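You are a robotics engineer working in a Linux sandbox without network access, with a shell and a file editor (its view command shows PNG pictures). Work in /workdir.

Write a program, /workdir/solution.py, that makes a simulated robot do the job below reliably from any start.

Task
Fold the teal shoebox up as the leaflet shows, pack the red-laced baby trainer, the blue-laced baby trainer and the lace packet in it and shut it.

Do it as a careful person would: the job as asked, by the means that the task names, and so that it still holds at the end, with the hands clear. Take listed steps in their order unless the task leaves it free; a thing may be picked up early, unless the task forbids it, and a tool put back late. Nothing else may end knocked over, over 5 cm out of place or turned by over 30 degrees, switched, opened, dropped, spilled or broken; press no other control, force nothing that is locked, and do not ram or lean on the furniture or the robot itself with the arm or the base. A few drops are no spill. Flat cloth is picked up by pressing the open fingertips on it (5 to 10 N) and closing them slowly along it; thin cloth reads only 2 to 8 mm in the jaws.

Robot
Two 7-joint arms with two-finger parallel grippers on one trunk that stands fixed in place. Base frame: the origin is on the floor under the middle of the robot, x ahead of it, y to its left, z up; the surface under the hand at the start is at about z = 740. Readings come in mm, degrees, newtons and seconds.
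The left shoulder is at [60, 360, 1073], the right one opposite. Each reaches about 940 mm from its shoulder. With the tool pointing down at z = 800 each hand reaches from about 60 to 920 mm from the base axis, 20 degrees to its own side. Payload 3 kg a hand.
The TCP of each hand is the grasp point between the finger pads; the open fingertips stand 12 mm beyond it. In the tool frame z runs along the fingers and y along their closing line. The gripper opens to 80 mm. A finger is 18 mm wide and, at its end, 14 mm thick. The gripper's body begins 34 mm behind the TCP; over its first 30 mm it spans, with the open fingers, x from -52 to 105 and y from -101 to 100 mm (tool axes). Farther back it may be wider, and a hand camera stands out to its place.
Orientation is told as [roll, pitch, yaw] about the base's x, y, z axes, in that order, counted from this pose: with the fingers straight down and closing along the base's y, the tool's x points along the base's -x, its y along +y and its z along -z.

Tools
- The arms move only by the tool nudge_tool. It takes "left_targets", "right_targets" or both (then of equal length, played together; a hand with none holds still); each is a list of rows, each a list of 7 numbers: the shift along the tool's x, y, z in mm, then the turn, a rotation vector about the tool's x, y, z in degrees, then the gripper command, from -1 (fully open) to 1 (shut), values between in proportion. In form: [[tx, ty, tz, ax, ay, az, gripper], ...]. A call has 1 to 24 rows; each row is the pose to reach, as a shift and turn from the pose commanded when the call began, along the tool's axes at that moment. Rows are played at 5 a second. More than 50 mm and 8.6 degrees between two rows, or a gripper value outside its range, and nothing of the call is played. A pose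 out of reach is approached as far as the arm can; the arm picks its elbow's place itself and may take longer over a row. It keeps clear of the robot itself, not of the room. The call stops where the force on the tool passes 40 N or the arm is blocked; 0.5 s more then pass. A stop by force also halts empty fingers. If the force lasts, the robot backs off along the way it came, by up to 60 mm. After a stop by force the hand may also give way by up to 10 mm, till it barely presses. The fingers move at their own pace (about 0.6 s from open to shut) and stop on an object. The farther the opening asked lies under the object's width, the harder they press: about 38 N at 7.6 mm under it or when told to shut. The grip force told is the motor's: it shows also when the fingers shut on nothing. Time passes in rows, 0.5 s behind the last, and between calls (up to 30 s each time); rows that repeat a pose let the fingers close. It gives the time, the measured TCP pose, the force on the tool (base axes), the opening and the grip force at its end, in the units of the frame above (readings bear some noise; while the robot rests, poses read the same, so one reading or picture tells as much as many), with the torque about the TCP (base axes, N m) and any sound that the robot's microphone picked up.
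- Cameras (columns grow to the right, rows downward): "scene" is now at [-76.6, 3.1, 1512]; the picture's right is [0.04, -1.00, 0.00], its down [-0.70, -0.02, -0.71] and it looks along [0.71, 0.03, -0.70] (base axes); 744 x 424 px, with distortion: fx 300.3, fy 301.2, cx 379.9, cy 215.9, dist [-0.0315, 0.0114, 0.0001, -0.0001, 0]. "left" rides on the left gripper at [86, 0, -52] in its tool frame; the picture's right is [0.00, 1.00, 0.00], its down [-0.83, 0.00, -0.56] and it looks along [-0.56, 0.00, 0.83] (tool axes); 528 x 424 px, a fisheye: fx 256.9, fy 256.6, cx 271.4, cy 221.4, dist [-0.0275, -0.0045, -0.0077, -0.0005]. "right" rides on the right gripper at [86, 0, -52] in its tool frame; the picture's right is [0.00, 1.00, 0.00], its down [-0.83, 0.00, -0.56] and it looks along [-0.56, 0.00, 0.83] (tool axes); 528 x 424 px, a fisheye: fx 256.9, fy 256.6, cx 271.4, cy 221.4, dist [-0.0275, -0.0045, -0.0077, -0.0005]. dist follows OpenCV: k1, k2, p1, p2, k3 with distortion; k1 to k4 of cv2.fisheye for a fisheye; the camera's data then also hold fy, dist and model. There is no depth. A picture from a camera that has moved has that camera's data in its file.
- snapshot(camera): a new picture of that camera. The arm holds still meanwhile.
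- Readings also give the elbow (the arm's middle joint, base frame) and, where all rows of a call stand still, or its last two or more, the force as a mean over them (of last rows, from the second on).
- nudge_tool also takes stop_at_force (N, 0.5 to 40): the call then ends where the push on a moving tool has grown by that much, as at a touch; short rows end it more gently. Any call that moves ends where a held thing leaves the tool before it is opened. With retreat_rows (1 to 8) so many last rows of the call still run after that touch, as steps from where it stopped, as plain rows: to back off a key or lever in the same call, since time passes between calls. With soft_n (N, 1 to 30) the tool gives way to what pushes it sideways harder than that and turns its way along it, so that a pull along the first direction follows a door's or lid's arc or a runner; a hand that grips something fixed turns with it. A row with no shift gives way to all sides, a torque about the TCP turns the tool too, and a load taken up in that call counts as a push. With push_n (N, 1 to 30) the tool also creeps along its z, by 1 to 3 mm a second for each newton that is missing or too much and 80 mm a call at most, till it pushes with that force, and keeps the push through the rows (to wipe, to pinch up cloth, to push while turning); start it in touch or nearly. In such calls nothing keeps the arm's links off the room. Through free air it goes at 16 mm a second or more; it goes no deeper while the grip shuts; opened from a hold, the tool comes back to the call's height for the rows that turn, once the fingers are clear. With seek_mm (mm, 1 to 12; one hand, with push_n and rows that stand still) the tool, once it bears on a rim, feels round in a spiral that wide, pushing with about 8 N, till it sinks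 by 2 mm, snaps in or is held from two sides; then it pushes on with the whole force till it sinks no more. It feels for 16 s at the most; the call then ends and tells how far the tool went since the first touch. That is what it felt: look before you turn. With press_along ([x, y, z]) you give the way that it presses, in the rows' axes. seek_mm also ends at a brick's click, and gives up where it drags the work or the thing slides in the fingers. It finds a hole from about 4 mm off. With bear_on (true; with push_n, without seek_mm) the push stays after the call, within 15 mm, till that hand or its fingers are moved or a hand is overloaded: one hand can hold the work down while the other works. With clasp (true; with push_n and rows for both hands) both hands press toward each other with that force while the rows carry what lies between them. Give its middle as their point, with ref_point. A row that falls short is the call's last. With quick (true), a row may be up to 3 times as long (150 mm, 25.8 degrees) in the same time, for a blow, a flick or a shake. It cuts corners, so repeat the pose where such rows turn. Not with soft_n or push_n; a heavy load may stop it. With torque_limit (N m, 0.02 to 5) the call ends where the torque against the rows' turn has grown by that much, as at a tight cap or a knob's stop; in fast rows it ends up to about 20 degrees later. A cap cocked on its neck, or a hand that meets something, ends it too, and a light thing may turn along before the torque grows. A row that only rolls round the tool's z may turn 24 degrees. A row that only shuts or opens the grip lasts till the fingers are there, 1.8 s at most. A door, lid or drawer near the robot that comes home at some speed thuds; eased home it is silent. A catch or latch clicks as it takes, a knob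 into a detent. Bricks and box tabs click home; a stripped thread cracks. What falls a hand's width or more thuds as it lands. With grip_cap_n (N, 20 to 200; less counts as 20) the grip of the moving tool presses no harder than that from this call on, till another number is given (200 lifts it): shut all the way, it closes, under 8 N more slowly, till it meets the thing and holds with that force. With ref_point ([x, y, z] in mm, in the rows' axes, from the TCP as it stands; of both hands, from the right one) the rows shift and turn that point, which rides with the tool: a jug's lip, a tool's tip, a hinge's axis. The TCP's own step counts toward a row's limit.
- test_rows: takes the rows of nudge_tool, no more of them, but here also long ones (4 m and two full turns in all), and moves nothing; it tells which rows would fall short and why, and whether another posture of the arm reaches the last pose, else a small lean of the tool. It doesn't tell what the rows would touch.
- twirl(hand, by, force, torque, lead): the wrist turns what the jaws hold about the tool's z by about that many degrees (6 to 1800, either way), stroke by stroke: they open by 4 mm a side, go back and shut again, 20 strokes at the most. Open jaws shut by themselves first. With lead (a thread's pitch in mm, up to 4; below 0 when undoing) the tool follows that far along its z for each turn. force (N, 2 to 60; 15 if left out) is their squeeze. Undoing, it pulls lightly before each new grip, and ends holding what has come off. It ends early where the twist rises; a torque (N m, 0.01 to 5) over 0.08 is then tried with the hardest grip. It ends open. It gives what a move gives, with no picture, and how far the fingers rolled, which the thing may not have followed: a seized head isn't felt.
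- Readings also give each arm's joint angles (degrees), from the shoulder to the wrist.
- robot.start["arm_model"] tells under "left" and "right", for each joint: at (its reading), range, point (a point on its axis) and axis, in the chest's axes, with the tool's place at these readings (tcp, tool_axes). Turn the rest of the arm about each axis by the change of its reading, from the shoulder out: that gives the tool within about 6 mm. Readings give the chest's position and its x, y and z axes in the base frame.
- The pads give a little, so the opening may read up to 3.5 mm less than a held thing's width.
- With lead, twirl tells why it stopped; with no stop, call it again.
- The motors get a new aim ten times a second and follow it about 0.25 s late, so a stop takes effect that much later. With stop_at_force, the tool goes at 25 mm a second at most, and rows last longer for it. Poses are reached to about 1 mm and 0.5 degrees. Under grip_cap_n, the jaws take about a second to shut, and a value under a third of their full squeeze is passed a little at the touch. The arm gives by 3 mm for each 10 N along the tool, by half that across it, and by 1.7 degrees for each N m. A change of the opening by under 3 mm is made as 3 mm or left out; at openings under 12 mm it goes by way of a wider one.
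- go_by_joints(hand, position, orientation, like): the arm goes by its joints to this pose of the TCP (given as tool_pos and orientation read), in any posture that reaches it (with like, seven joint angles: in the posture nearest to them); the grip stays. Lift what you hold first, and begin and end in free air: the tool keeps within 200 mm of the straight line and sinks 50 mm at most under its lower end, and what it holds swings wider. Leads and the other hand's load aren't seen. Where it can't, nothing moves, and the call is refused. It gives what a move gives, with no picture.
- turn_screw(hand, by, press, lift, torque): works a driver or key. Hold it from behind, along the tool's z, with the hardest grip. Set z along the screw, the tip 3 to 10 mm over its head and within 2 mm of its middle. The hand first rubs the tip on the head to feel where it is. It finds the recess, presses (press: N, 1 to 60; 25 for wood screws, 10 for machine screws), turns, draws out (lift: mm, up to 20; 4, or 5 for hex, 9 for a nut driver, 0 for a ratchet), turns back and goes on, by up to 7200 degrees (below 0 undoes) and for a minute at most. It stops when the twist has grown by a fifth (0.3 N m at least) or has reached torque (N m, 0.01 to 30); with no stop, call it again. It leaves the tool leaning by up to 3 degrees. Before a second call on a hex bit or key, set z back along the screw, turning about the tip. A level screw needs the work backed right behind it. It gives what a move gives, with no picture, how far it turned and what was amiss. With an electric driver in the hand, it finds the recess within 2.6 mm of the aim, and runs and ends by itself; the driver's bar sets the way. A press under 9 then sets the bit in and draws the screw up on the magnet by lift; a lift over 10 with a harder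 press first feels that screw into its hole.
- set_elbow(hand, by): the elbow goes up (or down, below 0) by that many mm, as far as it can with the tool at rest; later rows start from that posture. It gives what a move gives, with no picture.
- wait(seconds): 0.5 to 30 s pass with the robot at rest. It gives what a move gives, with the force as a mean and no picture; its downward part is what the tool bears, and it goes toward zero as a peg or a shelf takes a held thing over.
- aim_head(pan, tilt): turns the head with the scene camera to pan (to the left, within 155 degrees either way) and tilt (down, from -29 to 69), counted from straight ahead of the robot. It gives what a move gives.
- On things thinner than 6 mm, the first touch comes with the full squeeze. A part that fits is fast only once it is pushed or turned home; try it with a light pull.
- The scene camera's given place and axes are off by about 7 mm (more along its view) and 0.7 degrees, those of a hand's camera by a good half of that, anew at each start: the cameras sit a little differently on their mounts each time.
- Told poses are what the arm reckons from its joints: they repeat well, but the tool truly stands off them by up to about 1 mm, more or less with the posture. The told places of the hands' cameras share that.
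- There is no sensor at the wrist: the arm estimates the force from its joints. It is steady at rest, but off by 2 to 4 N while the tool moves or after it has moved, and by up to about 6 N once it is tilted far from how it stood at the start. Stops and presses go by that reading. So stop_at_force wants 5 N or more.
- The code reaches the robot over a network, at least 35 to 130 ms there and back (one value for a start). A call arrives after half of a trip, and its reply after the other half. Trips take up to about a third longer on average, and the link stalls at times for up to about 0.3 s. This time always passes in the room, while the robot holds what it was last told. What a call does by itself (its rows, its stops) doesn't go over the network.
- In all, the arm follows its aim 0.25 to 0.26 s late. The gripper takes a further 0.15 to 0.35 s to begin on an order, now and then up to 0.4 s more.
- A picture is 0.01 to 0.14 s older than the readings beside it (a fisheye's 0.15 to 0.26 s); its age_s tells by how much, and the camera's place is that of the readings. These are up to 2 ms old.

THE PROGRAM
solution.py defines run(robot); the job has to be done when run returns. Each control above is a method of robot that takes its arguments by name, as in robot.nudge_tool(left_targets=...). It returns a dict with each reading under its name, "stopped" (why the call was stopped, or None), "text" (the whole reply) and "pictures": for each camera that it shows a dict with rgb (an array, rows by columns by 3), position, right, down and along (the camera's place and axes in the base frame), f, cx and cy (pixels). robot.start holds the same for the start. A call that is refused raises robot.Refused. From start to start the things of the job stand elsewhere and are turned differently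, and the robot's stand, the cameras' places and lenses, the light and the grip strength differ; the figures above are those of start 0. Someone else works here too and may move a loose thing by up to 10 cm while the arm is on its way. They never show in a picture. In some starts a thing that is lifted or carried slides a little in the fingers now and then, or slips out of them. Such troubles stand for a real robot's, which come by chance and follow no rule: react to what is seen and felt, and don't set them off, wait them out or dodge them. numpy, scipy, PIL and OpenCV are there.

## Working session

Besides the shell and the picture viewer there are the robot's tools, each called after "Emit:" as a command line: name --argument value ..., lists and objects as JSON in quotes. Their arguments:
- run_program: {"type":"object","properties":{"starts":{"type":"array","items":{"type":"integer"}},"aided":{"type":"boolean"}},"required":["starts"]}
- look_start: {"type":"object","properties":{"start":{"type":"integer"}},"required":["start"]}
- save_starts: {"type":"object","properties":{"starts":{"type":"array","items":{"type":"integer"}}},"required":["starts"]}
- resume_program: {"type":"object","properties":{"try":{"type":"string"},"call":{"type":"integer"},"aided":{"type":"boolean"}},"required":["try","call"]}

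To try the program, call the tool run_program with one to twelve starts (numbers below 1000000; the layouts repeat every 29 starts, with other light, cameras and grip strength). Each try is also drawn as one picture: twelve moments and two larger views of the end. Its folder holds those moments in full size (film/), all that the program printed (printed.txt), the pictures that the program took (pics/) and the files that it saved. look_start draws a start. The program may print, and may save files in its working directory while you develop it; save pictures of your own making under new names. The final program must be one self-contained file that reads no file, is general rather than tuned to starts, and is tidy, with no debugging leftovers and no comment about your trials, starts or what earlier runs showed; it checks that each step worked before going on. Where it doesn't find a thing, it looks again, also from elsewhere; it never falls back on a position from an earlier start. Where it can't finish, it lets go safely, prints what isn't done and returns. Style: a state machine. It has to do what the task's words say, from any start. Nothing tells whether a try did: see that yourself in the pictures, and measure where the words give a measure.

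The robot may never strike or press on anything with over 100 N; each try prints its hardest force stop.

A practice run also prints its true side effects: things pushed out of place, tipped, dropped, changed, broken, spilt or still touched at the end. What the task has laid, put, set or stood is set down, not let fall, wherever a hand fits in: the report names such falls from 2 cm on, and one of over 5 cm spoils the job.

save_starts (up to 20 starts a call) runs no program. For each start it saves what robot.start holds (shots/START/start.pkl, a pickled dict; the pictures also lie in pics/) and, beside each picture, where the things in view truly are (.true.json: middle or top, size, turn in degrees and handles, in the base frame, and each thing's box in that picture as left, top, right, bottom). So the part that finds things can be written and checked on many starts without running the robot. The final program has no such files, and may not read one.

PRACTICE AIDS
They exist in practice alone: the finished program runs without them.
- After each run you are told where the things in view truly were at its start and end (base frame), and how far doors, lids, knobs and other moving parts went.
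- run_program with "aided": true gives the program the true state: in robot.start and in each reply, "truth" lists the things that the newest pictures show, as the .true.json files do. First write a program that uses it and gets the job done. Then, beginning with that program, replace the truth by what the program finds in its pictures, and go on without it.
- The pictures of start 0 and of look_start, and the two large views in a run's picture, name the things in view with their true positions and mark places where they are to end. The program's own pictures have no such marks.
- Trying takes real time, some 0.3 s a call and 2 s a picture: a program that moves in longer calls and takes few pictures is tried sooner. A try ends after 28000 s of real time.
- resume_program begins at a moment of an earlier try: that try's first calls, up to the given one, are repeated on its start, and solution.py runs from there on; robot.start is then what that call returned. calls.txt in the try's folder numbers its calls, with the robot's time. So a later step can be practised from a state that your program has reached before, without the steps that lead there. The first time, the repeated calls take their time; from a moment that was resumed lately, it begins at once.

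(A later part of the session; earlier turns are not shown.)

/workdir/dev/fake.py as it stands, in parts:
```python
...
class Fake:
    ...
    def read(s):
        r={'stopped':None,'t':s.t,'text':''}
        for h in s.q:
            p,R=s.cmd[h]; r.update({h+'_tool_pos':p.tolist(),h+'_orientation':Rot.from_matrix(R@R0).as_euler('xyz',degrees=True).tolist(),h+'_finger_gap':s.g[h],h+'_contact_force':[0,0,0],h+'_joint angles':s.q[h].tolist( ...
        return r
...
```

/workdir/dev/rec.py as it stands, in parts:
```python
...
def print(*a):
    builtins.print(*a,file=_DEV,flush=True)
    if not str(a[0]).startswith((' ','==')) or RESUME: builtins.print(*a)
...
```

```bash
cd /workdir && md5sum solution.py && ls src_116 2>/dev/null | head -20 && python3 -c "import ast;ast.parse(open('solution.py').read());print('parses')" && grep -nE "open\(|pickle|np\.load|imread|imwrite|truth" solution.py | head
```

```text
e4a8267a7a7658ba5a7304a0175a3076  solution.py
10_geom.py
15_box.py
18_chain.py
20_arms.py
25_view.py
28_shape.py
29_goods.py
30_eyes.py
40_moves.py
50_job.py
60_run.py
parses
```

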